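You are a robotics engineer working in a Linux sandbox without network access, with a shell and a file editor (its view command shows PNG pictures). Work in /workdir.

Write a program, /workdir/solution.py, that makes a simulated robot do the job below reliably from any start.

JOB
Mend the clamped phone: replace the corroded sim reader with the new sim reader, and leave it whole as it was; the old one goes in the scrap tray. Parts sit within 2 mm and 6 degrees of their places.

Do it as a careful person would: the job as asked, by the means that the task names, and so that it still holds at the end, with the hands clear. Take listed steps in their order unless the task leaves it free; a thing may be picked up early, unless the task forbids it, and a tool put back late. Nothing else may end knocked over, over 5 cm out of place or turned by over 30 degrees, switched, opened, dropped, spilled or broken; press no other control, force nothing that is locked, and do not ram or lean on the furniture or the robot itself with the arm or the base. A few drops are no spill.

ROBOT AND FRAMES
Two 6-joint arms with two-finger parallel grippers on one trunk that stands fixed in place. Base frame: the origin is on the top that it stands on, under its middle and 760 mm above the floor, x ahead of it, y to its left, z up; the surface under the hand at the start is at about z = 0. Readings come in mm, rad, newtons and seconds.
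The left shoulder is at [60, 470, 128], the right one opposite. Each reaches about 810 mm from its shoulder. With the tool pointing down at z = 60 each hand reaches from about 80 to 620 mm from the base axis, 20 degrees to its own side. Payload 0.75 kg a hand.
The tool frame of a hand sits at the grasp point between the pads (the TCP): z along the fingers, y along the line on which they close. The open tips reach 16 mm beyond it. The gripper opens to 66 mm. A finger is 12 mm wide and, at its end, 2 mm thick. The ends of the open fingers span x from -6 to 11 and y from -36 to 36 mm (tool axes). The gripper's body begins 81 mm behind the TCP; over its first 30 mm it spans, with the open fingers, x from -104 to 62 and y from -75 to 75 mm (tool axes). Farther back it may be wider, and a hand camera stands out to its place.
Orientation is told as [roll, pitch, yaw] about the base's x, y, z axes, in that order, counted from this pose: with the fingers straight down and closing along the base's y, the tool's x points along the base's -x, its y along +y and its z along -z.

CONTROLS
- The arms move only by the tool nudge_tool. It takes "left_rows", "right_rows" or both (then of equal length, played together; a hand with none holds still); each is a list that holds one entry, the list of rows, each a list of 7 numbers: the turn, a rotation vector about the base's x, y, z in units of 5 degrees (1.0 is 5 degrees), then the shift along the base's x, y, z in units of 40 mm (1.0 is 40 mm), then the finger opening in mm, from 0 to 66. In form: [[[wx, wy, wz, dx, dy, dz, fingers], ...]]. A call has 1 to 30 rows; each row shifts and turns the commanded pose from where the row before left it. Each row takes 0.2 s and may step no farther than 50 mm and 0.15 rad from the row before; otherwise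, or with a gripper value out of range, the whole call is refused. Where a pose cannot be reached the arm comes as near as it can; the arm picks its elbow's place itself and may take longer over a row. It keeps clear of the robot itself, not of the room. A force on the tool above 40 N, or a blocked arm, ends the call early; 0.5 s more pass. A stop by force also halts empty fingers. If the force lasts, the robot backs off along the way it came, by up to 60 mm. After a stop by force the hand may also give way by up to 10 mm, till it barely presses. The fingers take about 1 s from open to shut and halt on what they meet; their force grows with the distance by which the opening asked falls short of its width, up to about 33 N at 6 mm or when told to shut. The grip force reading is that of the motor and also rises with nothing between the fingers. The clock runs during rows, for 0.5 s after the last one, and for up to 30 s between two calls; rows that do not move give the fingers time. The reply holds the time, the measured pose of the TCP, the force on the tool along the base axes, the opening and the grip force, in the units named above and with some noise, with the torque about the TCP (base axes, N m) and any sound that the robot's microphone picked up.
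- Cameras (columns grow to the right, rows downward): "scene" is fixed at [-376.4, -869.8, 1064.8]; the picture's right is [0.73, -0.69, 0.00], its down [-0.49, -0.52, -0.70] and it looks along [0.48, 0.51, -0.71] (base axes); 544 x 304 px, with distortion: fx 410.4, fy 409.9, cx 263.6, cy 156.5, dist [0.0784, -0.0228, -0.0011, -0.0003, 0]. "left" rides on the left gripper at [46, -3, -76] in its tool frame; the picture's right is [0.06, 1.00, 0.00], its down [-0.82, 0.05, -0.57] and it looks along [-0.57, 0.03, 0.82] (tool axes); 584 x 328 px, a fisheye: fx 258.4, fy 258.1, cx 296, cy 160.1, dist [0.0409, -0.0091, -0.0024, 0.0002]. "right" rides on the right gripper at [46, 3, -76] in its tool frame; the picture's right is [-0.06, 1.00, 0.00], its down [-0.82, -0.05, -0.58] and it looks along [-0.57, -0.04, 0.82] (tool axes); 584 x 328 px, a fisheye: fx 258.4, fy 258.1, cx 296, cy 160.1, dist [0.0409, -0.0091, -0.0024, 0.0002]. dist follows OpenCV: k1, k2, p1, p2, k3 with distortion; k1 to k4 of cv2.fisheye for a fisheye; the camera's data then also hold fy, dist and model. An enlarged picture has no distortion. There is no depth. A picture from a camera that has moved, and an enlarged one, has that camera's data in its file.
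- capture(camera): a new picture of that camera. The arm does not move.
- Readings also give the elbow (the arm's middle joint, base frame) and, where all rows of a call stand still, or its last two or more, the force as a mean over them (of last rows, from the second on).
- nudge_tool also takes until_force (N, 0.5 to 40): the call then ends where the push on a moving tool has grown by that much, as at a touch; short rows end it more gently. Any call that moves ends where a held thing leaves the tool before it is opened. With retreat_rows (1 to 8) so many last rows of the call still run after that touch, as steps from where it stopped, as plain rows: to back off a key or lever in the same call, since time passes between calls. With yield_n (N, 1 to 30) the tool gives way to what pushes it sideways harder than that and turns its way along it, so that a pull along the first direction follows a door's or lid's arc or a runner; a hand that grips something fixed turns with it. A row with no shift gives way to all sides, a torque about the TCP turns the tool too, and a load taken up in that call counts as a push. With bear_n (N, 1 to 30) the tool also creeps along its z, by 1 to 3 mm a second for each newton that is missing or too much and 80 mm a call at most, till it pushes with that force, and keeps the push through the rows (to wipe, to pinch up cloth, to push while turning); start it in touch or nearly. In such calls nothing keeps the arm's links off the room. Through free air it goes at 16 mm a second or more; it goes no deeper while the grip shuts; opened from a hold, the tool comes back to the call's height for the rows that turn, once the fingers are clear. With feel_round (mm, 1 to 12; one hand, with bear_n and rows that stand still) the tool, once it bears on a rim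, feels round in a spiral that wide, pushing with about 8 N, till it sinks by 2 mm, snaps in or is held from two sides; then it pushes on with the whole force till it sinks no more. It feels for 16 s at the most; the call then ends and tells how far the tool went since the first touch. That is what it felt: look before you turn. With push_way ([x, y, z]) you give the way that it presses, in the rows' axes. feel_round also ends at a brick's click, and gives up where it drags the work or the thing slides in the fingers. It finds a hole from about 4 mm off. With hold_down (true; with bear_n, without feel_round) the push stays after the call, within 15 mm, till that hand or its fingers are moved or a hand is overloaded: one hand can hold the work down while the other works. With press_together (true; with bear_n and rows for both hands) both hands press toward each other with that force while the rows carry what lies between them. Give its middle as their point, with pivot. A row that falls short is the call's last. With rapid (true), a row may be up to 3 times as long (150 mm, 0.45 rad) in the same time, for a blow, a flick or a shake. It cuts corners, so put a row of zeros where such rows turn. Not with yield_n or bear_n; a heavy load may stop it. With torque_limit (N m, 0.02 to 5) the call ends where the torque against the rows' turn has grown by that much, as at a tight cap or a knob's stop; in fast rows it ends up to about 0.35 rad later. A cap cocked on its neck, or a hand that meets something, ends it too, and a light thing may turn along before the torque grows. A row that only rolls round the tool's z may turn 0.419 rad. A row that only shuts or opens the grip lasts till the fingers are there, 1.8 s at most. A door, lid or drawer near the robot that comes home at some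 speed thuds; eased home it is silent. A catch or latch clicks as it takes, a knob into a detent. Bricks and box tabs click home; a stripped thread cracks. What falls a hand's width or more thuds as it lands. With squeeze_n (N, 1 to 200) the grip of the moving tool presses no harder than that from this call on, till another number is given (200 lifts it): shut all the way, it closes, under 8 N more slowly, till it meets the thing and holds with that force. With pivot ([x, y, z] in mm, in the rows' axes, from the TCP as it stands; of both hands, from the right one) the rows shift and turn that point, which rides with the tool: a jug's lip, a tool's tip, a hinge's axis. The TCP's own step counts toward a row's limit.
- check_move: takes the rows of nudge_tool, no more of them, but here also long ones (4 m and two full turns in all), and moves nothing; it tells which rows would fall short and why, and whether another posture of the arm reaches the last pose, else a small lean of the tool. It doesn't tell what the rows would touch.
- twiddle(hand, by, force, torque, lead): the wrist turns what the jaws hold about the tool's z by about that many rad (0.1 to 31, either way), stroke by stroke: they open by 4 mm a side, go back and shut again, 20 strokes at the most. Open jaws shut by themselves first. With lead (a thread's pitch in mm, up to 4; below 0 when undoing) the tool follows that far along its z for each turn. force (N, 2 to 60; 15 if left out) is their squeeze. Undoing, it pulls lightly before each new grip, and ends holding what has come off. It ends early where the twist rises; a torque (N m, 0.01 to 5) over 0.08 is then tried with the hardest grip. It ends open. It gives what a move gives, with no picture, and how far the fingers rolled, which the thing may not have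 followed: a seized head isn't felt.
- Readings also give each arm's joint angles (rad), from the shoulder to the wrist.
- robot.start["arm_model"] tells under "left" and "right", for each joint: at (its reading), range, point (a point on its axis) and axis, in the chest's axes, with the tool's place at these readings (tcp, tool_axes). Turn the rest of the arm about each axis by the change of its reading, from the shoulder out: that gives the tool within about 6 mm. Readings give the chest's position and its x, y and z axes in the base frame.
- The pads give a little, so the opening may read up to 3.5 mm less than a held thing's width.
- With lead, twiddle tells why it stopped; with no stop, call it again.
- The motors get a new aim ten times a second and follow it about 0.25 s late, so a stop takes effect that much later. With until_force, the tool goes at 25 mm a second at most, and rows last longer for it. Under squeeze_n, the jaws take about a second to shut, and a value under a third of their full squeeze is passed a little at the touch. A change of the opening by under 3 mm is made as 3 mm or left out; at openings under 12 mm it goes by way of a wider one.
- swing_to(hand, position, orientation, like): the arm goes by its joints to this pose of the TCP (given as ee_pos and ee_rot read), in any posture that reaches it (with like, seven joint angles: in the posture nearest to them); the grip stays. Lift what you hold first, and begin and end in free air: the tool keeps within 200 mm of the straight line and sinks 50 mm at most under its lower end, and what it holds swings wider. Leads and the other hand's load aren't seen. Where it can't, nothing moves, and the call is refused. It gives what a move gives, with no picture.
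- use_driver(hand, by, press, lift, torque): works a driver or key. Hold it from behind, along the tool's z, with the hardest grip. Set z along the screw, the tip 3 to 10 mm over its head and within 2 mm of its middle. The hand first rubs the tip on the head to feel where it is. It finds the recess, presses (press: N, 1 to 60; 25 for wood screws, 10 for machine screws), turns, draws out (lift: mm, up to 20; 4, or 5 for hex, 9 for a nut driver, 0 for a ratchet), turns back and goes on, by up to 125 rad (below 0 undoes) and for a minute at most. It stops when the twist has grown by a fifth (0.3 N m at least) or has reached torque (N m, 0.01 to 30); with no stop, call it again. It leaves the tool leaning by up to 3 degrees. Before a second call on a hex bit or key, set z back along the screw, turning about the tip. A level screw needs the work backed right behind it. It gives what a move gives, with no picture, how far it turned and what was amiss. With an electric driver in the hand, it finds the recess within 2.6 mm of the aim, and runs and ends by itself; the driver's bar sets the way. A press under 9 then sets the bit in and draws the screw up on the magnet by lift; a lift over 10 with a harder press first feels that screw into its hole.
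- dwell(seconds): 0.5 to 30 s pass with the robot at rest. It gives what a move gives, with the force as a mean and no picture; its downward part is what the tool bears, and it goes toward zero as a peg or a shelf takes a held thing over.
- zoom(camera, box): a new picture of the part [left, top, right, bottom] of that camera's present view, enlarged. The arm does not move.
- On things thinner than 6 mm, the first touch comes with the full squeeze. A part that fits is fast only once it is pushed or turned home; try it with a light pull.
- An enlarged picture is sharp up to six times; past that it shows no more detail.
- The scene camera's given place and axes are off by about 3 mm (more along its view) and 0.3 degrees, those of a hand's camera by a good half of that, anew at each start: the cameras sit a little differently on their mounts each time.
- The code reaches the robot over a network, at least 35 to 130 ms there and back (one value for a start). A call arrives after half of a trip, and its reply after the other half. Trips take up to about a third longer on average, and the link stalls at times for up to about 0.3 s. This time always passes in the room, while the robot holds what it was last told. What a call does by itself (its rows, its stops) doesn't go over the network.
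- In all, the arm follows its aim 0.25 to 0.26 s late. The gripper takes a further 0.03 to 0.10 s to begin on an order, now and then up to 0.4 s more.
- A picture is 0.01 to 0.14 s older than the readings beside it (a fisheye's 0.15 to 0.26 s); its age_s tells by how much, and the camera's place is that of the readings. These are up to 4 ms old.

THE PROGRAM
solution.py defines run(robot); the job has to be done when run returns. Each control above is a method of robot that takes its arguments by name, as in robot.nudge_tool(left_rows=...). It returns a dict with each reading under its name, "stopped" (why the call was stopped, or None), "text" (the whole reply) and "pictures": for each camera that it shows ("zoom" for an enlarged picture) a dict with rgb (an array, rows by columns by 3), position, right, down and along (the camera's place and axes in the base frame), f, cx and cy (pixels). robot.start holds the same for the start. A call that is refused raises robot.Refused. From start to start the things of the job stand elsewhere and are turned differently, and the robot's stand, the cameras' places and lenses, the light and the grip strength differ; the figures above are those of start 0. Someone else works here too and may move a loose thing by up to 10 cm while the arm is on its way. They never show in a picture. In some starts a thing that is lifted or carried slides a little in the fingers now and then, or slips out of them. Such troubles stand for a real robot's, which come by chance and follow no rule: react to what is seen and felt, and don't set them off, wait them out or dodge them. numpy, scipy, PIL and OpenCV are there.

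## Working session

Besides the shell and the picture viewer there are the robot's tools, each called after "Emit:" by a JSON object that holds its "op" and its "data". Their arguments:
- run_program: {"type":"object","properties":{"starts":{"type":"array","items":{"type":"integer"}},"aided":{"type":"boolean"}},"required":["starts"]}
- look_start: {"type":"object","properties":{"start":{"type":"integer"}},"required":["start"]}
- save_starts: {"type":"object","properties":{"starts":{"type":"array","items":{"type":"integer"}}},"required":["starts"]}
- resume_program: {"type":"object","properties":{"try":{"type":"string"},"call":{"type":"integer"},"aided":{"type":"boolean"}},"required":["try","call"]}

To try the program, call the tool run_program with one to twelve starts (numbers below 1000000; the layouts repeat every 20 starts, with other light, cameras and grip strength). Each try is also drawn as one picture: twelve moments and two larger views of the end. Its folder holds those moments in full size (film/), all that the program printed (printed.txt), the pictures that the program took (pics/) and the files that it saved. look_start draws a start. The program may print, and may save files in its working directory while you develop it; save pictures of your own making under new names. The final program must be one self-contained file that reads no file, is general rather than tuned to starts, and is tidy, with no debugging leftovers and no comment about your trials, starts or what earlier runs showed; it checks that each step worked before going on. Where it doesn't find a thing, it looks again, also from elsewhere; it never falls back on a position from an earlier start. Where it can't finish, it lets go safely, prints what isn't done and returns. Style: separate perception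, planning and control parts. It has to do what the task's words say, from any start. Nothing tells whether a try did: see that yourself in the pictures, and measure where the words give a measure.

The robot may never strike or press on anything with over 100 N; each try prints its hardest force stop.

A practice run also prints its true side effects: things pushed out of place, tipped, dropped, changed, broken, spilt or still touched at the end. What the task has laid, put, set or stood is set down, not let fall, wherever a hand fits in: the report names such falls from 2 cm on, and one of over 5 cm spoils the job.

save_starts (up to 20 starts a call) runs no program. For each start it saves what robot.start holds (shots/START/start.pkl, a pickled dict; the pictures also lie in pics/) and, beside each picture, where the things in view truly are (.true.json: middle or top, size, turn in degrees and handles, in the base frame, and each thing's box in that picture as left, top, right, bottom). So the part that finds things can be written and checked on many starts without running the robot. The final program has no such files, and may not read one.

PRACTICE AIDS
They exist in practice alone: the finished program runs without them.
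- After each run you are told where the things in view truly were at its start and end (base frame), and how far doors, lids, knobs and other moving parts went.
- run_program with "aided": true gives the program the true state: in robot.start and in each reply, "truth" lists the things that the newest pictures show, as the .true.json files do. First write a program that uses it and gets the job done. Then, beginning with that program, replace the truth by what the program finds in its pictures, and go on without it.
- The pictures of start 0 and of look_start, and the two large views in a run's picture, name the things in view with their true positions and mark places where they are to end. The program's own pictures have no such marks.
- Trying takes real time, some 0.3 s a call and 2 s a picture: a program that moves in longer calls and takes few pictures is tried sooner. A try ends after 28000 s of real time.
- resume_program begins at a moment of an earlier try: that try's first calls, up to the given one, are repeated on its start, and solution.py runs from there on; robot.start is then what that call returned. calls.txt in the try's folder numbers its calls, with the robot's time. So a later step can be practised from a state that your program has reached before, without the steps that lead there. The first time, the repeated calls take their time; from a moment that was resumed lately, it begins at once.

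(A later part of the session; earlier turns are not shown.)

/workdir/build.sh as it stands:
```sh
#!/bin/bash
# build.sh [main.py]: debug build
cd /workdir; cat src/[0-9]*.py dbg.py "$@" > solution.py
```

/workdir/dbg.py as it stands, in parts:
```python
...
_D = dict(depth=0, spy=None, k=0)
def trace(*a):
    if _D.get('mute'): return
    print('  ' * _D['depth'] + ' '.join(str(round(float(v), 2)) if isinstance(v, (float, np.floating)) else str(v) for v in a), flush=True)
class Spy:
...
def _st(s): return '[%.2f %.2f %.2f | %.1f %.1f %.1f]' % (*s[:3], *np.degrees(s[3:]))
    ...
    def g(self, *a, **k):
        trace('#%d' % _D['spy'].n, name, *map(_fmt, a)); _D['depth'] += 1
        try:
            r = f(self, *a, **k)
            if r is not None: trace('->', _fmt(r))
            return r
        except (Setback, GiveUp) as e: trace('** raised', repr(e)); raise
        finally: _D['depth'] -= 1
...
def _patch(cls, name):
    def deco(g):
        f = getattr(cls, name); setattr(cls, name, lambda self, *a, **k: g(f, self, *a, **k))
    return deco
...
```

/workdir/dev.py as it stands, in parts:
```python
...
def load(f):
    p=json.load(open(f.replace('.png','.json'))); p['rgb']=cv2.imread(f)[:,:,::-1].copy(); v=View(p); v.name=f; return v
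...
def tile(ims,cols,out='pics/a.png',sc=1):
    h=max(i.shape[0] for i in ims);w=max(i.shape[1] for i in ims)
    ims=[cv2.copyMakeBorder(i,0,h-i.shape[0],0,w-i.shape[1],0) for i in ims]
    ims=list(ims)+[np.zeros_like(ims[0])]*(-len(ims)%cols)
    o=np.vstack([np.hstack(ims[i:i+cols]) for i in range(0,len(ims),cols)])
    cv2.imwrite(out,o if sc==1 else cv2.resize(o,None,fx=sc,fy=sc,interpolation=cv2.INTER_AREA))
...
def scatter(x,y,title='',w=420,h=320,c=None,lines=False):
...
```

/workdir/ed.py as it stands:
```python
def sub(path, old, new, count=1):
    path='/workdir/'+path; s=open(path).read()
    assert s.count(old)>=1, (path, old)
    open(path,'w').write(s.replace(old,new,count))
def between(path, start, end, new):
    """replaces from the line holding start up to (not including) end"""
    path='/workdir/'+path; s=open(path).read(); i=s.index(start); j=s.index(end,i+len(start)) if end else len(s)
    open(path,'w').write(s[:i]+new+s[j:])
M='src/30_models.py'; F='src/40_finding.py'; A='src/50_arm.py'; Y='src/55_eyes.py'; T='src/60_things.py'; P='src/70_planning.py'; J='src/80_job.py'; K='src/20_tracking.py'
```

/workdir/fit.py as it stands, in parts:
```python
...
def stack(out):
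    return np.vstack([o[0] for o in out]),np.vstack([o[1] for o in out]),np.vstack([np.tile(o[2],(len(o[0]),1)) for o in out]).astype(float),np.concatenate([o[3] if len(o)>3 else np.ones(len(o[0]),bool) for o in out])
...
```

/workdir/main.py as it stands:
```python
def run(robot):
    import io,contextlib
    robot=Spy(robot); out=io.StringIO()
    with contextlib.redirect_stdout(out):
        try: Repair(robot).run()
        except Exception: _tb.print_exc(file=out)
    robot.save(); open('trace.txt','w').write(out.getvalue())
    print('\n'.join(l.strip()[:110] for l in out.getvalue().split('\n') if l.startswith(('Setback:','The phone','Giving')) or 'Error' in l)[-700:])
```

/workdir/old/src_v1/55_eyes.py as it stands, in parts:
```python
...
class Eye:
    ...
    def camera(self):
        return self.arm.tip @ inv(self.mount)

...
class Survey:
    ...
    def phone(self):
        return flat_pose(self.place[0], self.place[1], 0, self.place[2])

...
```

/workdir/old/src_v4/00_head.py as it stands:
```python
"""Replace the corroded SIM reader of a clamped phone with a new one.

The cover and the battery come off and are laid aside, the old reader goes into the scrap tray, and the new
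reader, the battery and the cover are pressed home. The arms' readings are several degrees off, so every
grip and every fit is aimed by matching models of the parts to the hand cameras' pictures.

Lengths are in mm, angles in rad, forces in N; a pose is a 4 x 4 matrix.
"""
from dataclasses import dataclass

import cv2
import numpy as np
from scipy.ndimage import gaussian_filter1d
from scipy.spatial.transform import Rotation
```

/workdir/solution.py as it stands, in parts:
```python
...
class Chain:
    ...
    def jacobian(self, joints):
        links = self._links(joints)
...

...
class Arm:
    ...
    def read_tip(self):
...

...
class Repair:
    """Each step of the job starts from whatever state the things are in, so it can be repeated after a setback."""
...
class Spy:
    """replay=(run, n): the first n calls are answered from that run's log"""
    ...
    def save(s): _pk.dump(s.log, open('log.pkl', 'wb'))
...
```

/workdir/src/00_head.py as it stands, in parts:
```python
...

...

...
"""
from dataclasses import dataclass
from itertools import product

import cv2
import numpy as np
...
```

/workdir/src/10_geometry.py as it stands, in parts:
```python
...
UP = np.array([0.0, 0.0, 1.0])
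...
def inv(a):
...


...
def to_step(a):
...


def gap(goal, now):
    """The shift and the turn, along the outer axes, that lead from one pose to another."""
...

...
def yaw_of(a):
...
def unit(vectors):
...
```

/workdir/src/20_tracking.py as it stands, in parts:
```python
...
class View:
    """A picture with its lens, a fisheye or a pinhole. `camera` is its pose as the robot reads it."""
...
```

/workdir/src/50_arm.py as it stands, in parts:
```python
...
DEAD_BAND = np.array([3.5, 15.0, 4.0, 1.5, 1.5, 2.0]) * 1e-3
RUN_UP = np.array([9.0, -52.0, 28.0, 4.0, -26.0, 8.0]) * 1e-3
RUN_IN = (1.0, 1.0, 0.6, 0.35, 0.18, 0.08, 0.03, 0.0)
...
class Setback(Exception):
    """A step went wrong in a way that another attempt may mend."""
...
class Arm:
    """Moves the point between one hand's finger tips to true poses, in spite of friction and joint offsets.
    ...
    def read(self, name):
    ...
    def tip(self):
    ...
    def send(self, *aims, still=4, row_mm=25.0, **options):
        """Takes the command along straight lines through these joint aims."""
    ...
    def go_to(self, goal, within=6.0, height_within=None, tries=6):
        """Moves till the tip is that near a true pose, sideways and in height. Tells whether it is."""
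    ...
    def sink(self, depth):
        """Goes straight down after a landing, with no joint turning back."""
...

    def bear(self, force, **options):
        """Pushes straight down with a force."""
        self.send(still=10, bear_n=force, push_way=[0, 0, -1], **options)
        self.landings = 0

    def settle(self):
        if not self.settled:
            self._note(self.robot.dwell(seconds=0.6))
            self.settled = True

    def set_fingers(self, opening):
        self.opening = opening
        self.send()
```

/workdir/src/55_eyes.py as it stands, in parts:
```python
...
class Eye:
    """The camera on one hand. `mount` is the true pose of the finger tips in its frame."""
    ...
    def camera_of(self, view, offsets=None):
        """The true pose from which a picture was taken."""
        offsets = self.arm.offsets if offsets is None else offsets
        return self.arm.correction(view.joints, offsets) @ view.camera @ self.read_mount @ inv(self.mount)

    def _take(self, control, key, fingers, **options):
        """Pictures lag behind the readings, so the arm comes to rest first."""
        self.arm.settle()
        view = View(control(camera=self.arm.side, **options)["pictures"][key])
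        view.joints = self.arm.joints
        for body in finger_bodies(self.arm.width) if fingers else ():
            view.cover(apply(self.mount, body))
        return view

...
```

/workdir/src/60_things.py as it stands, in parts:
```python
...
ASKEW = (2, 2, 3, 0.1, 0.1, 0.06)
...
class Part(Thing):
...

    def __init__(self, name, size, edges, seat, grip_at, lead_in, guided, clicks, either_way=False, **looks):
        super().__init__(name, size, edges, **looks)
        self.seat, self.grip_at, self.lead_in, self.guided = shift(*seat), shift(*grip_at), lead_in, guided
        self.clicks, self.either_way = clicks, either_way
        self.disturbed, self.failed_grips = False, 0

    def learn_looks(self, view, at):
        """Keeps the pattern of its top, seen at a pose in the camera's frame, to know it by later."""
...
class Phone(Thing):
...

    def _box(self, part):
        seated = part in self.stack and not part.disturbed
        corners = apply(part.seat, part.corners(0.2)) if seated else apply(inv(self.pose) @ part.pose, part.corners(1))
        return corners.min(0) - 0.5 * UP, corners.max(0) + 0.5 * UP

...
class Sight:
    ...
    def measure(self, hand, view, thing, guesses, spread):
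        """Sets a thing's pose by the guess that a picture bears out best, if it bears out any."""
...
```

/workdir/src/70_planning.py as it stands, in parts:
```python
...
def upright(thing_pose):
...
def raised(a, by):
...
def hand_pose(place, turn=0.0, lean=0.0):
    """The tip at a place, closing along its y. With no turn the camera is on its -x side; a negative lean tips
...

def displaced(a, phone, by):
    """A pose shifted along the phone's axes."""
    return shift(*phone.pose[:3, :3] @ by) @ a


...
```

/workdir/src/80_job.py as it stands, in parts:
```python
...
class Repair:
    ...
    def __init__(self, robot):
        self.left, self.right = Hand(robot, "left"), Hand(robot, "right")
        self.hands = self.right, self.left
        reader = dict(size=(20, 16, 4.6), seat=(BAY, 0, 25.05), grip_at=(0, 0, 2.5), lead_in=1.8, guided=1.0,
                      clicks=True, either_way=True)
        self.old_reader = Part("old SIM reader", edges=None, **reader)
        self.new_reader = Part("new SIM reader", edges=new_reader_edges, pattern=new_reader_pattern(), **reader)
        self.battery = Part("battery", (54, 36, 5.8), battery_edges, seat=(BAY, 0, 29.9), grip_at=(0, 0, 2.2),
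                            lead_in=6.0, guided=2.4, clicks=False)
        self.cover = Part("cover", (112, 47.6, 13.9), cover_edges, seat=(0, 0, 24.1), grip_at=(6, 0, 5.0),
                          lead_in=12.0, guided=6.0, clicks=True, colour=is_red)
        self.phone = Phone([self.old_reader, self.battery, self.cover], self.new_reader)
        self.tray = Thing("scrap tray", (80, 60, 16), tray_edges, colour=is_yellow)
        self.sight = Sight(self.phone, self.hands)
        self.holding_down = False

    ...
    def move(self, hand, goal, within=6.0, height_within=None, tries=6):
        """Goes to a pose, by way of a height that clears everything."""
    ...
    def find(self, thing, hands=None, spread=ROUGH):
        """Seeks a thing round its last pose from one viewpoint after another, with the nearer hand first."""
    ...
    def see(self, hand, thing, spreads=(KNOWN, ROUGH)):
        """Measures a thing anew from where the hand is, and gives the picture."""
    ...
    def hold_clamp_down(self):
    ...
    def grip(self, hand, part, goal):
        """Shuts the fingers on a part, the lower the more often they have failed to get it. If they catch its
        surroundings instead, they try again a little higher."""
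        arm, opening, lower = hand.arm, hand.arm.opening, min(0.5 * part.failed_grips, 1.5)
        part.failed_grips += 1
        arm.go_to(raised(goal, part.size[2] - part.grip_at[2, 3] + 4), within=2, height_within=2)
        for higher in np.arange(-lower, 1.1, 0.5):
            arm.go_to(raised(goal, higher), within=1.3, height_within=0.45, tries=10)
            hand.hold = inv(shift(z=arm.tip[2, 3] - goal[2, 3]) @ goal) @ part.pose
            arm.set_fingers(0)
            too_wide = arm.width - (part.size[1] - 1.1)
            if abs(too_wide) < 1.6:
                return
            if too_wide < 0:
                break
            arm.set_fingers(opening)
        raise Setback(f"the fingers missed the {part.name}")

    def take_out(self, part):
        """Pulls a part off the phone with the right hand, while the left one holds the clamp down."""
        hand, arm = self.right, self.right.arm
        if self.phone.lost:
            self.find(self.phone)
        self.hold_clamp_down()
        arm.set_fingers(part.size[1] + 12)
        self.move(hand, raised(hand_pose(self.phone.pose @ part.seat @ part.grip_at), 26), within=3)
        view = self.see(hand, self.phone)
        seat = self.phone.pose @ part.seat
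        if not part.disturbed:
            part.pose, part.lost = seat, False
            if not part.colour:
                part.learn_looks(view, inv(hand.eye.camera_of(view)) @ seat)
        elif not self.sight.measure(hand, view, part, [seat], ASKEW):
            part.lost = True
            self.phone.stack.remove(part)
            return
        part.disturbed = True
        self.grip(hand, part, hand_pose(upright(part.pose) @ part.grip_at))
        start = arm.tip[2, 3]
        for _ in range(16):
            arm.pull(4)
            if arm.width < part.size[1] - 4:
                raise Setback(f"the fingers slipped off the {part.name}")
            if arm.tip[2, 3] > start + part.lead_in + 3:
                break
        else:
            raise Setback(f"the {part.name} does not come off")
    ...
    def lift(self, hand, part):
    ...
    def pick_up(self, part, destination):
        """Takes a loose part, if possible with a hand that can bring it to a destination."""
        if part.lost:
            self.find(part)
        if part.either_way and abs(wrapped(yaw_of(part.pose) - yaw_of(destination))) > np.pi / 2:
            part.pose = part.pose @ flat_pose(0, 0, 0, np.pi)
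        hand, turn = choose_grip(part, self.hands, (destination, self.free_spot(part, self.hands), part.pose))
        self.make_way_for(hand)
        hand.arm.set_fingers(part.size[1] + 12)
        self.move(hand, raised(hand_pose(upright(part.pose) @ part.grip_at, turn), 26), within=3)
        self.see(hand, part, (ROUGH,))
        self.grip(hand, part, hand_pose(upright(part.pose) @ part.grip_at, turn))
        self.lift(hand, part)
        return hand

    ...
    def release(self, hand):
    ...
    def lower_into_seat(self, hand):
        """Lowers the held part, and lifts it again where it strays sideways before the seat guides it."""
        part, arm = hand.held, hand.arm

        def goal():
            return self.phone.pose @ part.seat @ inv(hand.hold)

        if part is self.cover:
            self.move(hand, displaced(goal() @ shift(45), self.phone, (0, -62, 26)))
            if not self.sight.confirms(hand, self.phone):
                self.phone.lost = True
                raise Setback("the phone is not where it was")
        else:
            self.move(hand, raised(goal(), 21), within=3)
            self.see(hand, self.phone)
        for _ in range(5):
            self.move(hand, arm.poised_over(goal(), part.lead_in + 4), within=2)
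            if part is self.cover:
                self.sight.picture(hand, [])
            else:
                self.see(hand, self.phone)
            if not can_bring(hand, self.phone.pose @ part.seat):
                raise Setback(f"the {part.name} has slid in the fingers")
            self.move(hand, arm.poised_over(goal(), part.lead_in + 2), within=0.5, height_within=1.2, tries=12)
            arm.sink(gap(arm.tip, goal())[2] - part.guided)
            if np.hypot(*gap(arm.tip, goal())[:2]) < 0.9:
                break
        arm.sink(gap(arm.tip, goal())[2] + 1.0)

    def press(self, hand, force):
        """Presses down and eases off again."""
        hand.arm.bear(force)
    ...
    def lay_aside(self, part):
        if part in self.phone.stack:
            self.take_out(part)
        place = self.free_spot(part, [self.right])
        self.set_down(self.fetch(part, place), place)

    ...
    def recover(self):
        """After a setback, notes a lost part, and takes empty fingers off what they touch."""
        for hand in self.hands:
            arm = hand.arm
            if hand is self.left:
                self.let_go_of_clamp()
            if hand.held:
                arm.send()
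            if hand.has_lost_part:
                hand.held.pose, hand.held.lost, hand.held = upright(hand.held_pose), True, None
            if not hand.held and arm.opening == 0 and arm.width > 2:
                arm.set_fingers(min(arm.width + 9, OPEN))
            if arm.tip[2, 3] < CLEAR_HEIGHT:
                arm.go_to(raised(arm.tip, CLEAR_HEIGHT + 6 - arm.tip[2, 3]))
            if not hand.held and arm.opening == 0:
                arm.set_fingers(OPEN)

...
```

Emit:
{"op": "resume_program", "data": {"try": "031_start1", "call": 174}}

```text
start 1: the program ran to its end; ended at 422 s after 43 calls; force stops 0; side effects: none; picture: runs/034_start1/film.png
truly, at the start (base frame, mm): clamped keypad phone middle [343.0, 10.0, 19.0], turned -90.0 degrees; new sim reader middle [345.0, 170.0, 18.0], turned -90.0 degrees; battery cover middle [343.0, 10.0, 32.0], turned -90.0 degrees; scrap tray top [323.0, -189.0, 17.0], turned -90.0 degrees; scrap tray middle [323.0, -189.0, 21.0], turned -90.0 degrees; spare part pad middle [345.0, 170.0, 10.0], turned -90.0 degrees; right mouse button middle [430.0, -263.0, 37.0], slid to -0.0 (shut 0.0, open 1.0); computer mouse middle [405.0, -277.0, 32.0], turned 4.0 degrees; magnet pin middle [472.0, 97.0, 16.0], turned -86.0 degrees; silicone work mat middle [450.0, 100.0, 4.0], turned -90.0 degrees; glue remover middle [504.0, -174.0, 28.0], turned 9.0 degrees; opening card middle [430.0, -34.0, 4.0], turned -20.0 degrees; tweezer leg middle [463.0, 24.0, 7.0], turned to -0.0 degrees (shut 0.0, open 5.0); precision screwdriver middle [490.0, -108.0, 12.0], turned -4.0 degrees; toothbrush middle [496.0, -91.0, 12.0], turned -4.0 degrees; tweezers middle [459.0, 17.0, 7.0], turned -159.0 degrees
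truly, at the end (base frame, mm): clamped keypad phone middle [344.0, 9.0, 19.0], turned -90.0 degrees; keypad phone battery middle [248.0, 3.0, 3.0], turned -90.0 degrees; new sim reader middle [344.0, 2.0, 28.0], turned -90.0 degrees; battery cover middle [245.0, -116.0, 7.0], turned -90.0 degrees; scrap tray top [323.0, -188.0, 17.0], turned -90.0 degrees; opening card middle [431.0, -34.0, 4.0], turned -20.0 degrees; spare part pad middle [346.0, 170.0, 10.0], turned -90.0 degrees; scrap tray middle [323.0, -188.0, 21.0], turned -90.0 degrees; tweezer leg middle [464.0, 24.0, 7.0], turned to -0.0 degrees (shut 0.0, open 5.0); tweezers middle [459.0, 17.0, 7.0], turned -159.0 degrees; silicone work mat middle [451.0, 100.0, 4.0], turned -90.0 degrees; hot air hose middle [403.0, 359.0, 27.0]; magnet pin middle [472.0, 97.0, 16.0], turned -85.0 degrees; toothbrush middle [496.0, -92.0, 12.0], turned -4.0 degrees; magnet pin middle [510.0, 70.0, 16.0], turned -85.0 degrees; precision screwdriver middle [491.0, -109.0, 12.0], turned -3.0 degrees
truly, parts that move: right mouse button slides from 0 (shut) to 1 (open) mm: -0 at the start, -0 to -0 on the way, -0 at the end; tweezer leg turns from 0 (shut) to 5 (open) degrees: -0 at the start, -0 to -0 on the way, -0 at the end
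        replayed; drift 0
        m049 battery 86 1.0 [0.34 1.79 0.05 | 0.5 -0.5 0.2]
h 26 part [-0.00 -0.42 0.10 | -0.1 -0.1 -0.0] tip [-0.90 -0.33 26.05 | -0.4 0.2 -0.1] [-3.7 -8.3  0.6] 47.8
h 45 part [-0.04 0.04 -0.15 | -0.1 -0.1 -0.0] tip [-0.51 0.66 45.18 | 0.0 -0.1 -0.1] [-4.6 -8.9 -0.5] 47.8
h 26 part [0.00 -0.11 -0.14 | -0.1 -0.1 -0.0] tip [-0.14 0.57 26.77 | 0.2 -0.2 -0.2] [-3.2 -4.4  1.8] 47.8
h 14 part [-0.20 -0.22 0.05 | -0.1 -0.1 -0.0] tip [-0.09 0.03 13.77 | -0.2 -0.0 0.1] [-4.6 -9.9 -0.9] 47.8
h 7 part [-0.17 0.10 -0.18 | -0.1 -0.2 -0.0] tip [0.46 -0.23 7.61 | 0.1 0.0 -0.2] [-3.3 -6.8  1.1] 47.8
h 0 part [-0.24 0.06 0.07 | -0.2 -0.2 -0.0] tip [-0.19 -0.16 0.46 | 0.0 0.0 0.1] [-0.7 -4.9  2. ] 47.8
w38 part [-0.16 0.20 0.03 | -0.1 -0.1 -0.0] tip [0.01 -0.77 -0.68 | -0.3 0.2 0.2] [-2.3 -5.6  0.7] 37.8
shut part [0.57 -0.10 -0.00 | -0.1 -0.1 0.1] tip [0.40 -0.69 -0.59 | -0.3 0.2 0.2] [-3.6 -7.  -0.7] 34.8
held 7 [0.80 -0.10 0.42 | 0.0 0.1 0.0]
held 26 [0.81 -0.11 0.47 | 0.0 0.1 0.0]
held 45 [0.79 -0.10 0.41 | 0.1 0.1 0.0]
held 7 [0.82 -0.12 0.48 | 0.0 0.1 0.0]
sunk [0.82 -0.10 0.43 | 0.0 0.2 0.0] [1.15 -0.03 0.47 | -0.2 -0.1 -0.2] [ 0.9 -0.5  2.4]
bear 8 [0.86 -0.12 0.48 | -0.1 -0.3 0.0] [1.96 2.58 0.07 | 0.1 -0.2 -0.0] [-1.  -2.5 10. ]
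bear 16 [0.90 -0.12 0.57 | -0.3 -1.0 0.1] [2.56 4.98 -0.06 | 0.1 -0.1 0.2] [ 0.   0.1 16.5]
bear 2 [0.87 -0.10 0.59 | -0.3 -0.6 0.1] [2.04 3.13 0.25 | -0.0 0.0 0.2] [-2.  -4.1  5.2]
open part [2.15 4.18 -0.09 | -0.1 -0.1 0.1] tip [-1.79 3.14 -1.07 | -0.0 0.2 0.1] [-4.  -4.9  6.9] 44.5
h 7 part [2.30 4.19 -0.05 | -0.0 -0.1 0.1] tip [-0.02 -0.11 7.73 | 0.1 0.0 0.0] [-2.9 -6.2  1.2] 44.8
h 26 part [2.49 4.01 0.16 | -0.0 -0.1 0.1] tip [0.16 0.36 25.03 | -0.1 -0.0 0.0] [ -4.5 -10.1  -0.5] 44.8
```

```bash
cd /workdir
cat > g3.py <<'E'
from dev import *
for run in ('031_start1','031_start27'):
    log=pickle.load(open('runs/%s/log.pkl'%run,'rb')); st=pickle.load(open('shots/%s/start.pkl'%run.split('start')[1],'rb'))
    pics=[p for p in sorted(glob.glob('runs/%s/pics/*.png'%run),key=lambda p:int(p.split('/')[-1].split('_')[0])) if '/000_' not in p]
    class R: start=st
    arms={s:Arm(R,s) for s in ('left','right')}; eyes={s:Eye(a) for s,a in arms.items()}; last=-9
    for i,(n,k,r) in enumerate(log[:300]):
        if n in('zoom','capture'):
            p=pics.pop(0); d=json.load(open(p[:-3]+'json')); d['rgb']=np.zeros((4,4,3)); v=View(d); s=k['camera']; a=arms[s]
            if s=='right' and abs(yaw_of(a.read_tip)-last)>.5:
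                last=yaw_of(a.read_tip); g=gap(v.camera@eyes[s].read_mount,a.read_tip); print(run,i,n,'yaw %.0f'%np.degrees(a.read('ee_rot')[2]),g[:3],np.degrees(g[3:]))
        else:
            for a in arms.values(): a.reading=r
E
python3 g3.py
```

```text
031_start1 19 zoom yaw 90 [ 0.19  1.02 -0.13] [ 0.03 -0.08  0.04]
031_start1 24 zoom yaw 39 [ 0.04  0.42 -0.22] [0.01 0.06 0.05]
031_start1 27 zoom yaw 113 [-0.23  1.13  0.04] [ 0.04 -0.08 -0.  ]
031_start1 30 zoom yaw 79 [-0.08  0.86 -0.02] [-0.05 -0.03  0.03]
031_start1 47 zoom yaw -90 [-0.71 -0.02 -0.37] [ 0.08  0.01 -0.02]
031_start1 173 zoom yaw 89 [ 0.22  1.04 -0.1 ] [-0.01 -0.09  0.02]
031_start27 19 zoom yaw 90 [-0.52  0.88  0.1 ] [ 0.03 -0.07  0.01]
031_start27 26 zoom yaw 41 [0.02 0.23 0.13] [ 0.01 -0.07 -0.01]
031_start27 29 zoom yaw 114 [-1.03  0.78  0.01] [-0.01 -0.08 -0.05]
031_start27 32 zoom yaw 81 [-0.83  1.07  0.33] [ 0.11 -0.   -0.  ]
031_start27 50 zoom yaw -89 [-1.22 -0.96  0.19] [ 0.05 -0.05 -0.04]
031_start27 166 zoom yaw 91 [-0.45  0.78  0.19] [ 0.04  0.02 -0.01]
031_start27 279 zoom yaw 46 [0.03 0.57 0.03] [-0.01 -0.11 -0.09]
```

```bash
cd /workdir
./build.sh main.py; cat > g4.py <<'E'
import sys,os
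src=open('/workdir/solution.py').read(); os.chdir('/tmp/rp'); exec(src)
class Done(BaseException): pass
class R:
    Refused=KeyError; start=None
    def __getattr__(s,n): raise Done()
D=[]
f=Arm.send
def g(self,*a,**k):
    f(self,*a,**k)
    if not k.get('bear_n'):
        q=self.joints; J=self.chain.jacobian(q); F=self.read('contact_force'); M=self.read('moment')
        lever=(self.read_tip[:3,3]-self.read('ee_pos'))/1e3; Mt=M-np.cross(lever,F)
        D.append(np.r_[self.aim-q,-(J[:3].T@F/1e3+J[3:].T@Mt),q,F,self.side=='left'])
Arm.send=g
try: Repair(Spy(R(),(sys.argv[1],int(sys.argv[2])))).run()
except Done: pass
np.save('/workdir/k_%s.npy'%sys.argv[1],D)
E
python3 g4.py 031_start1 600 >/dev/null & python3 g4.py 031_start24 700 > /dev/null; wait; cat > g5.py <<'E'
from dev import *
D=np.load('k_031_start1.npy'); E_=np.load('k_031_start24.npy'); ims=[]
A=np.vstack([D,E_]); c=np.arange(len(A))>=len(D)
for j in range(6):
    ims.append(scatter(A[:,j]*1e3,A[:,6+j],'joint %d'%j,c=c)); print(j,np.polyfit(A[:,j],A[:,6+j],1),1/np.polyfit(A[:,6+j],A[:,j],1)[0])
tile(ims,3,'o.png')
E
python3 g5.py
```

```text
0 [33.69 -0.15] 358.56225072428447
1 [28.2   0.11] 240.55160924782496
2 [ 9.56 -1.03] 740.0186735560558
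3 [ 5.69 -0.02] 80.89106604589091
4 [-1.76 -0.87] -1889.2732888636938
5 [-0.11 -0.01] -212.23101366395917
```

View /workdir/o.png

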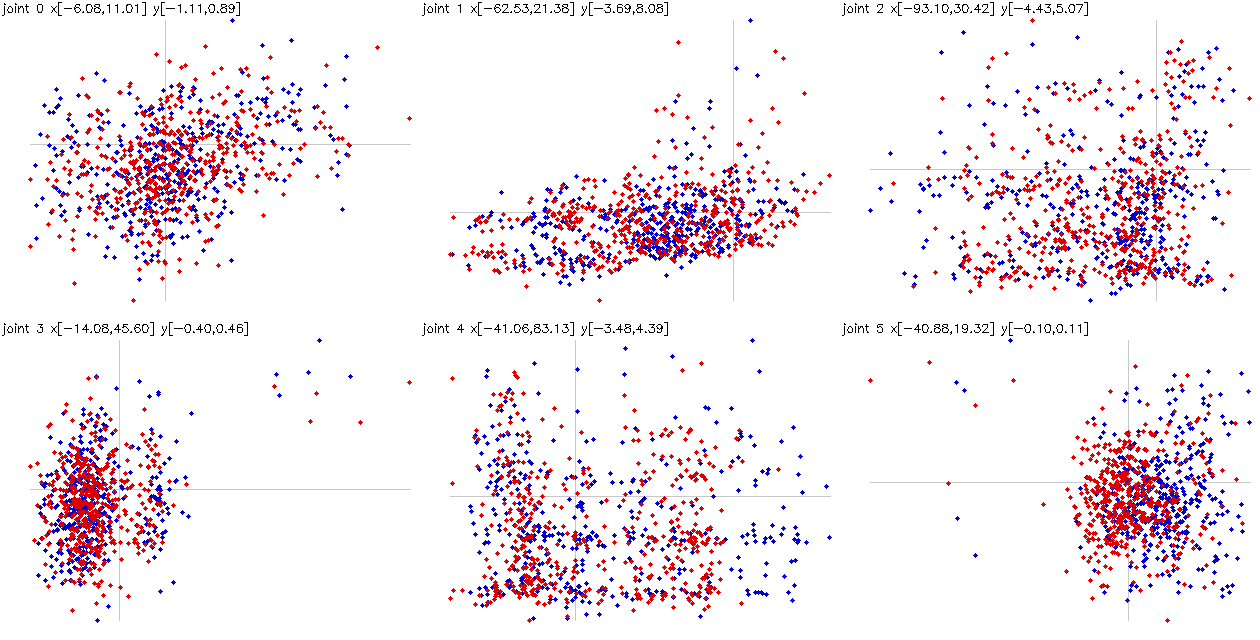

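```bash
cd /workdir && cat > x2.py <<'E'
class Done(BaseException): pass
_old = Repair.grip
def trial(self, hand, part, goal):
    arm = hand.arm
    _old(self, hand, part, goal)
    if _D['spy'].n < len(_D['spy'].old): return
    _D['mute'] = True
    for k in (0.25, 0.4, 0.55, 0.7):
        arm.go_to(raised(goal, 6), within=1.5); arm.sink(6.5); t0 = arm.tip
        rad = unit((arm.tip[:3, 3] - arm.chain.points[0]) * (1, 1, 0)); tan = np.cross(UP, rad)
        sl = arm.chain.jacobian(arm.joints)[:3, 1:3]; w = -sl @ sl[2]; out = 'k %.2f (model %.2f)' % (k, (w @ rad) / w[2])
        way = unit(-UP - k * rad)
        for f in (8, 16, 26, 2):
            arm.send(still=10, bear_n=f * -way[2] if f > 2 else f, push_way=[float(v) for v in way]); arm.landings = 0
            g = gap(arm.tip, t0); F = arm.read('contact_force'); out += ' | %d: r %.1f t %.1f z %.1f Fr %.0f Fz %.0f' % (f, g[:3] @ rad, g[:3] @ tan, g[2], F @ rad, F[2])
        print(out, flush=True)
    print(arm.reading['text'][-200:])
    raise Done()
Repair.grip = trial
def run(robot):
    robot = Spy(robot, ('031_start1', 174))
    try: Repair(robot).run()
    except Done: pass
    robot.save()
E
./build.sh x2.py
```

```text
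(no output)
```

Emit:
{"op": "resume_program", "data": {"try": "031_start1", "call": 174}}

```text
start 1: the program ran to its end; ended at 484 s after 42 calls; force stops 0; side effects: kp battery is still touched; picture: runs/035_start1/film.png
truly, at the start (base frame, mm): clamped keypad phone middle [343.0, 10.0, 19.0], turned -90.0 degrees; new sim reader middle [345.0, 170.0, 18.0], turned -90.0 degrees; battery cover middle [343.0, 10.0, 32.0], turned -90.0 degrees; scrap tray top [323.0, -189.0, 17.0], turned -90.0 degrees; scrap tray middle [323.0, -189.0, 21.0], turned -90.0 degrees; spare part pad middle [345.0, 170.0, 10.0], turned -90.0 degrees; right mouse button middle [430.0, -263.0, 37.0], slid to -0.0 (shut 0.0, open 1.0); computer mouse middle [405.0, -277.0, 32.0], turned 4.0 degrees; magnet pin middle [472.0, 97.0, 16.0], turned -86.0 degrees; silicone work mat middle [450.0, 100.0, 4.0], turned -90.0 degrees; glue remover middle [504.0, -174.0, 28.0], turned 9.0 degrees; opening card middle [430.0, -34.0, 4.0], turned -20.0 degrees; tweezer leg middle [463.0, 24.0, 7.0], turned to -0.0 degrees (shut 0.0, open 5.0); precision screwdriver middle [490.0, -108.0, 12.0], turned -4.0 degrees; toothbrush middle [496.0, -91.0, 12.0], turned -4.0 degrees; tweezers middle [459.0, 17.0, 7.0], turned -159.0 degrees
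truly, at the end (base frame, mm): clamped keypad phone middle [344.0, 9.0, 19.0], turned -90.0 degrees; keypad phone battery middle [246.0, -2.0, 3.0], turned -91.0 degrees; new sim reader middle [344.0, 2.0, 28.0], turned -90.0 degrees; battery cover middle [245.0, -116.0, 7.0], turned -90.0 degrees; scrap tray top [323.0, -188.0, 17.0], turned -90.0 degrees; opening card middle [431.0, -34.0, 4.0], turned -20.0 degrees; spare part pad middle [346.0, 170.0, 10.0], turned -90.0 degrees; scrap tray middle [323.0, -188.0, 21.0], turned -90.0 degrees; tweezer leg middle [464.0, 24.0, 7.0], turned to -0.0 degrees (shut 0.0, open 5.0); tweezers middle [459.0, 17.0, 7.0], turned -159.0 degrees; silicone work mat middle [451.0, 100.0, 4.0], turned -90.0 degrees; hot air hose middle [403.0, 359.0, 27.0]; toothbrush middle [496.0, -92.0, 12.0], turned -4.0 degrees; magnet pin middle [510.0, 70.0, 16.0], turned -85.0 degrees; precision screwdriver middle [491.0, -109.0, 12.0], turned -3.0 degrees; phone mainboard middle [512.0, 98.0, 16.0], turned -85.0 degrees
truly, parts that move: right mouse button slides from 0 (shut) to 1 (open) mm: -0 at the start, -0 to -0 on the way, -0 at the end; tweezer leg turns from 0 (shut) to 5 (open) degrees: -0 at the start, -0 to -0 on the way, -0 at the end
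        replayed; drift 0
        m049 battery 86 1.0 [0.34 1.79 0.05 | 0.5 -0.5 0.2]
        #174 grip right battery <248.7 -6.6 2.6 yaw -90.3 tilt 0.0>
          go right ok 3 steps <248.7 -6.6 2.6 yaw -90.3 tilt 0.0> [-0.18 0.54 -0.04 | -0.0 -0.0 -0.2] [-4.8 -8.8 -0.1]
          send right [249.02  -6.15   2.5 ] F [-1.5 -2.9  3.2] w 34.8 cmd-read [ 2.95  2.68 -0.25] L -0.9  
k 0.25 (model 0.46) | 8: r 2.9 t 0.0 z -0.6 Fr 2 Fz 12 | 16: r 3.4 t 0.2 z -0.8 Fr 3 Fz 17 | 26: r 4.0 t 0.3 z -1.5 Fr -1 Fz 31 | 2: r 3.7 t 0.1 z -1.2 Fr -6 Fz 4
k 0.40 (model 0.46) | 8: r 1.5 t -0.1 z -0.2 Fr -0 Fz 10 | 16: r 1.6 t 0.0 z -0.3 Fr 3 Fz 18 | 26: r 1.7 t 0.2 z -0.2 Fr 3 Fz 29 | 2: r 1.7 t -0.0 z -0.1 Fr -8 Fz 5
k 0.55 (model 0.46) | 8: r 1.0 t -0.2 z -0.0 Fr -2 Fz 10 | 16: r 1.0 t -0.1 z 0.1 Fr 8 Fz 18 | 26: r 1.1 t 0.1 z -0.1 Fr 9 Fz 29 | 2: r 0.8 t -0.2 z -0.1 Fr -8 Fz 6
k 0.70 (model 0.46) | 8: r 0.2 t -0.1 z -0.8 Fr 7 Fz 10 | 16: r 0.2 t -0.1 z -0.7 Fr 11 Fz 16 | 26: r 0.1 t 0.3 z -0.4 Fr 15 Fz 24 | 2: r -0.9 t -0.1 z -0.8 Fr -8 Fz 6
lbow: [144.1, -261.0, 335.1]
right joints allow a turn about the tool's z of: [3.316, -2.618]
chest position: [-0.0, -0.0, 127.9]
chest axes: [[1.0, 0.0, 0.0001], [0.0, 1.0, 0.0], [-0.0001, 0.0, 1.0]]
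```

```bash
cd /workdir
python3 - <<'E'
from ed import *
sub(Y,"view.camera @ self.read_mount @ inv(self.mount)","view.read_tip @ inv(self.mount)")
sub(Y,"        view.joints = self.arm.joints\n","        view.joints, view.read_tip = self.arm.joints, self.arm.read_tip\n")
sub(Y,'''        """The true pose from which a picture was taken."""''','''        """The true pose from which a picture was taken, by the arm's readings, which are steadier than its own."""''')
sub(A,"RUN_UP = np","GIVE = np.array([1.0, 1.0, 2.0, 11.0, 11.0, 0.0])\nRUN_UP = np")
between(A,"    def bear(self, force, **options):","    def settle(self):",'''    def bear(self, force, **options):
        """Pushes straight down with a force. The joints give under it, so the command has to go down at a slant."""
        slope = self.chain.jacobian(self.joints + self.offsets)[:3]
        way = -unit(slope @ (GIVE * slope[2]))
        self.send(still=10, bear_n=float(max(1.0, force * -way[2])), push_way=way.tolist(), **options)
        self.landings = 0

    def feel_round(self, width):
        """Lets what it holds seek its way down in a spiral. The robot tells the end of that as a stop."""
        with suppress(Setback):
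            self.send(still=10, bear_n=8, push_way=[0, 0, -1], feel_round=width)
        self.landings = 0

''')
sub('src/00_head.py',"from dataclasses","from contextlib import suppress\nfrom dataclasses")
between(J,"    def take_out(self, part):","        start = arm.tip[2, 3]",'''    def take_out(self, part):
        """Pulls a part off the phone with the right hand, while the left one holds the clamp down."""
        hand, arm = self.right, self.right.arm
        if self.phone.lost:
            self.find(self.phone)
        self.hold_clamp_down()
        arm.set_fingers(part.size[1] + 12)
        self.move(hand, raised(hand_pose(self.phone.pose @ part.seat @ part.grip_at), 26), within=3)
        view = self.see(hand, self.phone)
        seat = self.phone.pose @ part.seat
        if not part.disturbed:
            part.pose, part.lost = seat, False
            if not part.colour:
                part.learn_looks(view, inv(hand.eye.camera_of(view)) @ seat)
        elif not self.sight.measure(hand, view, part, [seat, part.pose], ASKEW):
            part.lost = True
            self.phone.note_removal(part)
            raise Setback(f"the {part.name} is not where it was")
        self.grip(hand, part, hand_pose(upright(part.pose) @ part.grip_at))
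''')
sub(J,'''        self.phone.stack.remove(part)
        self.lift(hand, part)
        self.move(hand, displaced(arm.tip, self.phone, (45, 0, 0)))
''','''        self.phone.note_removal(part)
        self.lift(hand, part)
        self.move(hand, displaced(arm.tip, self.phone, (45, 0, 0)))
        return hand
''')
sub(J,"        part.failed_grips += 1\n","        part.disturbed, part.failed_grips = True, part.failed_grips + 1\n")
sub(T,"    def _box(self, part):",'''    def note_removal(self, part):
        self.stack = [other for other in self.stack if other is not part]

    def _box(self, part):''')
between(J,'''        """Takes a loose part, if possible''',"        if part.either_way",'''        """Takes a part, if possible with a hand that can bring it to a destination. Gives that hand."""
        if part.lost and part not in self.phone.stack:
            self.find(part)
        if part in self.phone.stack or may_stick(part, part.pose, self.phone):
            return self.take_out(part)
''')
sub(J,'''        if part in self.phone.stack:
            self.take_out(part)
        place = self.free_spot''','''        place = self.free_spot''')
sub(P,"def displaced(a, phone, by):",'''def may_stick(part, at, phone):
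    """Whether a part at a pose is so deep in its seat that lifting it might lift the phone, too."""
    error = to_step(inv(phone.pose @ part.seat) @ at)
    return np.hypot(*error[:2]) < 4 and error[2] < part.guided + 1 and abs(error[5]) < 0.1


def displaced(a, phone, by):''')
sub(J,'''        arm.sink(gap(arm.tip, goal())[2] + 1.0)
''','''        arm.sink(gap(arm.tip, goal())[2] + 1.0)
        if gap(arm.tip, goal())[2] > part.free_play:
            arm.feel_round(3)
''')
sub(J,'''            if not hand.held and arm.opening == 0 and arm.width > 2:''','''            if hand.held and may_stick(hand.held, hand.held_pose, self.phone):
                self.release(hand)
            if not hand.held and arm.opening == 0 and arm.width > 2:''')
sub(J,"lead_in=1.8, guided=1.0,\n                      clicks","lead_in=1.8, guided=1.0,\n                      free_play=2.3, clicks")
sub(J,"guided=2.4, clicks","guided=2.4, free_play=1.8, clicks")
sub(J,"guided=6.0, clicks","guided=6.0, free_play=3.0, clicks")
sub(T,"lead_in, guided, clicks, either_way=False, **looks):","lead_in, guided, free_play, clicks, either_way=False,\n                 **looks):")
sub(T,"self.clicks, self.either_way = clicks, either_way","self.free_play, self.clicks, self.either_way = free_play, clicks, either_way")
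open('dbg.py','a').write('''
@_patch(Arm, 'feel_round')
def _(f, self, width):
    t = self.tip; f(self, width); trace('FELT', _st(gap(self.tip, t)), self.reading['stopped'])
''')
E
./build.sh main.py; python3 -c "import solution"
```

```text
(no output)
```

Emit:
{"op": "run_program", "data": {"starts": [1,24,27]}}

```text
start 1: the program ran to its end; ended at 508 s after 245 calls; force stops 0; side effects: none; picture: runs/036_start1/film.png
truly, at the start (base frame, mm): clamped keypad phone middle [343.0, 10.0, 19.0], turned -90.0 degrees; new sim reader middle [345.0, 170.0, 18.0], turned -90.0 degrees; battery cover middle [343.0, 10.0, 32.0], turned -90.0 degrees; scrap tray top [323.0, -189.0, 17.0], turned -90.0 degrees; scrap tray middle [323.0, -189.0, 21.0], turned -90.0 degrees; spare part pad middle [345.0, 170.0, 10.0], turned -90.0 degrees; right mouse button middle [430.0, -263.0, 37.0], slid to -0.0 (shut 0.0, open 1.0); computer mouse middle [405.0, -277.0, 32.0], turned 4.0 degrees; magnet pin middle [472.0, 97.0, 16.0], turned -86.0 degrees; silicone work mat middle [450.0, 100.0, 4.0], turned -90.0 degrees; glue remover middle [504.0, -174.0, 28.0], turned 9.0 degrees; opening card middle [430.0, -34.0, 4.0], turned -20.0 degrees; tweezer leg middle [463.0, 24.0, 7.0], turned to -0.0 degrees (shut 0.0, open 5.0); precision screwdriver middle [490.0, -108.0, 12.0], turned -4.0 degrees; toothbrush middle [496.0, -91.0, 12.0], turned -4.0 degrees; tweezers middle [459.0, 17.0, 7.0], turned -159.0 degrees
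truly, at the end (base frame, mm): clamped keypad phone middle [343.0, 10.0, 19.0], turned -90.0 degrees; battery cover middle [343.0, 10.0, 32.0], turned -90.0 degrees; corroded sim reader middle [326.0, -188.0, 19.0], turned -90.0 degrees; scrap tray top [325.0, -188.0, 17.0], turned -90.0 degrees; scrap tray middle [325.0, -188.0, 21.0], turned -90.0 degrees; spare part pad middle [345.0, 170.0, 10.0], turned -90.0 degrees; computer mouse middle [405.0, -277.0, 32.0], turned 4.0 degrees; scroll wheel middle [429.0, -276.0, 41.0], turned to 0.0 degrees (shut 0.0, open 360.0); right mouse button middle [430.0, -263.0, 37.0], slid to -0.0 (shut 0.0, open 1.0); left mouse button middle [432.0, -289.0, 37.0], slid to -0.0 (shut 0.0, open 1.0); hot air hose middle [403.0, 359.0, 27.0]; glue remover middle [504.0, -174.0, 28.0], turned 9.0 degrees; mouse pad middle [498.0, -304.0, 14.0], turned -89.0 degrees; magnet pin middle [472.0, 97.0, 16.0], turned -85.0 degrees; wide tooth comb middle [458.0, 387.0, 4.0], turned -33.0 degrees; silicone work mat middle [450.0, 100.0, 4.0], turned -90.0 degrees
truly, parts that move: right mouse button slides from 0 (shut) to 1 (open) mm: -0 at the start, -0 to -0 on the way, -0 at the end; tweezer leg turns from 0 (shut) to 5 (open) degrees: -0 at the start, -0 to -0 on the way, -0 at the end; scroll wheel turns from 0 (shut) to 360 (open) degrees: 0 at the start, 0 to 0 on the way, 0 at the end; remover speed button slides from 0 (shut) to 1 (open) mm: -0 at the start, -0 to -0 on the way, -0 at the end; remover power button slides from 0 (shut) to 1 (open) mm: -0 at the start, -0 to -0 on the way, -0 at the end; left mouse button slides from 0 (shut) to 1 (open) mm: -0 at the start, -0 to -0 on the way, -0 at the end
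The phone is mended.

start 24: the program ran to its end; ended at 675 s after 304 calls; force stops 0; side effects: none; picture: runs/036_start24/film.png
truly, at the start (base frame, mm): clamped keypad phone middle [343.0, 10.0, 19.0], turned -90.0 degrees; new sim reader middle [345.0, 170.0, 18.0], turned -90.0 degrees; battery cover middle [343.0, 10.0, 32.0], turned -90.0 degrees; scrap tray top [330.0, -188.0, 17.0], turned -90.0 degrees; scrap tray middle [330.0, -188.0, 21.0], turned -90.0 degrees; spare part pad middle [345.0, 170.0, 10.0], turned -90.0 degrees; right mouse button middle [430.0, -263.0, 37.0], slid to -0.0 (shut 0.0, open 1.0); computer mouse middle [405.0, -277.0, 32.0], turned 4.0 degrees; left mouse button middle [432.0, -289.0, 37.0], slid to -0.0 (shut 0.0, open 1.0); magnet pin middle [472.0, 97.0, 16.0], turned -86.0 degrees; opening card middle [430.0, -34.0, 4.0], turned -20.0 degrees; glue remover middle [504.0, -174.0, 28.0], turned 9.0 degrees; silicone work mat middle [450.0, 100.0, 4.0], turned -90.0 degrees; precision screwdriver middle [490.0, -108.0, 12.0], turned -4.0 degrees; toothbrush middle [496.0, -91.0, 12.0], turned -4.0 degrees; magnet pin middle [511.0, 125.0, 16.0], turned -86.0 degrees
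truly, at the end (base frame, mm): clamped keypad phone middle [343.0, 9.0, 19.0], turned -90.0 degrees; new sim reader middle [343.0, 2.0, 28.0], turned -90.0 degrees; battery cover middle [343.0, 9.0, 32.0], turned -90.0 degrees; corroded sim reader middle [329.0, -189.0, 19.0], turned -90.0 degrees; scrap tray top [330.0, -188.0, 17.0], turned -90.0 degrees; scrap tray middle [330.0, -188.0, 21.0], turned -90.0 degrees; computer mouse middle [405.0, -277.0, 32.0], turned 4.0 degrees; spare part pad middle [345.0, 170.0, 10.0], turned -90.0 degrees; scroll wheel middle [429.0, -276.0, 41.0], turned to 0.0 degrees (shut 0.0, open 360.0); right mouse button middle [430.0, -263.0, 37.0], slid to -0.0 (shut 0.0, open 1.0); left mouse button middle [432.0, -289.0, 37.0], slid to -0.0 (shut 0.0, open 1.0); hot air hose middle [403.0, 359.0, 27.0]; glue remover middle [504.0, -174.0, 28.0], turned 9.0 degrees; mouse pad middle [498.0, -304.0, 14.0], turned -89.0 degrees; wide tooth comb middle [458.0, 387.0, 4.0], turned -33.0 degrees; magnet pin middle [472.0, 97.0, 16.0], turned -85.0 degrees
truly, parts that move: right mouse button slides from 0 (shut) to 1 (open) mm: -0 at the start, -0 to -0 on the way, -0 at the end; left mouse button slides from 0 (shut) to 1 (open) mm: -0 at the start, -0 to -0 on the way, -0 at the end; tweezer leg turns from 0 (shut) to 5 (open) degrees: -0 at the start, -0 to -0 on the way, -0 at the end; remover speed button slides from 0 (shut) to 1 (open) mm: -0 at the start, -0 to -0 on the way, -0 at the end; remover power button slides from 0 (shut) to 1 (open) mm: -0 at the start, -0 to -0 on the way, -0 at the end; scroll wheel turns from 0 (shut) to 360 (open) degrees: 0 at the start, 0 to 0 on the way, 0 at the end
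Setback: the right arm was stopped: stopped in row 4 (right hand): the held thing left the tool; the commanded
The phone is mended.

start 27: the program ran to its end; ended at 567 s after 257 calls; force stops 0; side effects: none; picture: runs/036_start27/film.png
truly, at the start (base frame, mm): clamped keypad phone middle [343.0, 10.0, 19.0], turned -90.0 degrees; new sim reader middle [345.0, 170.0, 18.0], turned -90.0 degrees; battery cover middle [343.0, 10.0, 32.0], turned -90.0 degrees; scrap tray top [335.0, -189.0, 17.0], turned -98.0 degrees; scrap tray middle [335.0, -189.0, 21.0], turned -98.0 degrees; spare part pad middle [345.0, 170.0, 10.0], turned -90.0 degrees; right mouse button middle [430.0, -263.0, 37.0], slid to -0.0 (shut 0.0, open 1.0); magnet pin middle [472.0, 97.0, 16.0], turned -86.0 degrees; scroll wheel middle [429.0, -276.0, 41.0], turned to 0.0 degrees (shut 0.0, open 360.0); computer mouse middle [405.0, -277.0, 32.0], turned 4.0 degrees; silicone work mat middle [450.0, 100.0, 4.0], turned -90.0 degrees; left mouse button middle [432.0, -289.0, 37.0], slid to -0.0 (shut 0.0, open 1.0); opening card middle [430.0, -34.0, 4.0], turned -20.0 degrees; glue remover middle [504.0, -174.0, 28.0], turned 9.0 degrees; tweezer leg middle [463.0, 24.0, 7.0], turned to -0.0 degrees (shut 0.0, open 5.0); toothbrush middle [496.0, -91.0, 12.0], turned -4.0 degrees
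truly, at the end (base frame, mm): clamped keypad phone middle [344.0, 10.0, 19.0], turned -90.0 degrees; battery cover middle [344.0, 10.0, 32.0], turned -90.0 degrees; corroded sim reader middle [336.0, -188.0, 19.0], turned -90.0 degrees; scrap tray top [335.0, -188.0, 17.0], turned -98.0 degrees; scrap tray middle [335.0, -188.0, 21.0], turned -98.0 degrees; computer mouse middle [405.0, -277.0, 32.0], turned 4.0 degrees; scroll wheel middle [429.0, -276.0, 41.0], turned to 0.0 degrees (shut 0.0, open 360.0); right mouse button middle [430.0, -263.0, 37.0], slid to -0.0 (shut 0.0, open 1.0); spare part pad middle [345.0, 170.0, 10.0], turned -90.0 degrees; left mouse button middle [432.0, -289.0, 37.0], slid to -0.0 (shut 0.0, open 1.0); hot air hose middle [403.0, 359.0, 27.0]; glue remover middle [504.0, -174.0, 28.0], turned 9.0 degrees; mouse pad middle [498.0, -304.0, 14.0], turned -89.0 degrees; precision screwdriver middle [490.0, -108.0, 12.0], turned -3.0 degrees; wide tooth comb middle [458.0, 387.0, 4.0], turned -33.0 degrees; magnet pin middle [472.0, 97.0, 16.0], turned -86.0 degrees
truly, parts that move: right mouse button slides from 0 (shut) to 1 (open) mm: -0 at the start, -0 to -0 on the way, -0 at the end; scroll wheel turns from 0 (shut) to 360 (open) degrees: 0 at the start, 0 to 0 on the way, 0 at the end; left mouse button slides from 0 (shut) to 1 (open) mm: -0 at the start, -0 to -0 on the way, -0 at the end; tweezer leg turns from 0 (shut) to 5 (open) degrees: -0 at the start, -0 to -0 on the way, -0 at the end; remover speed button slides from 0 (shut) to 1 (open) mm: -0 at the start, -0 to -0 on the way, -0 at the end
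The phone is mended.
```

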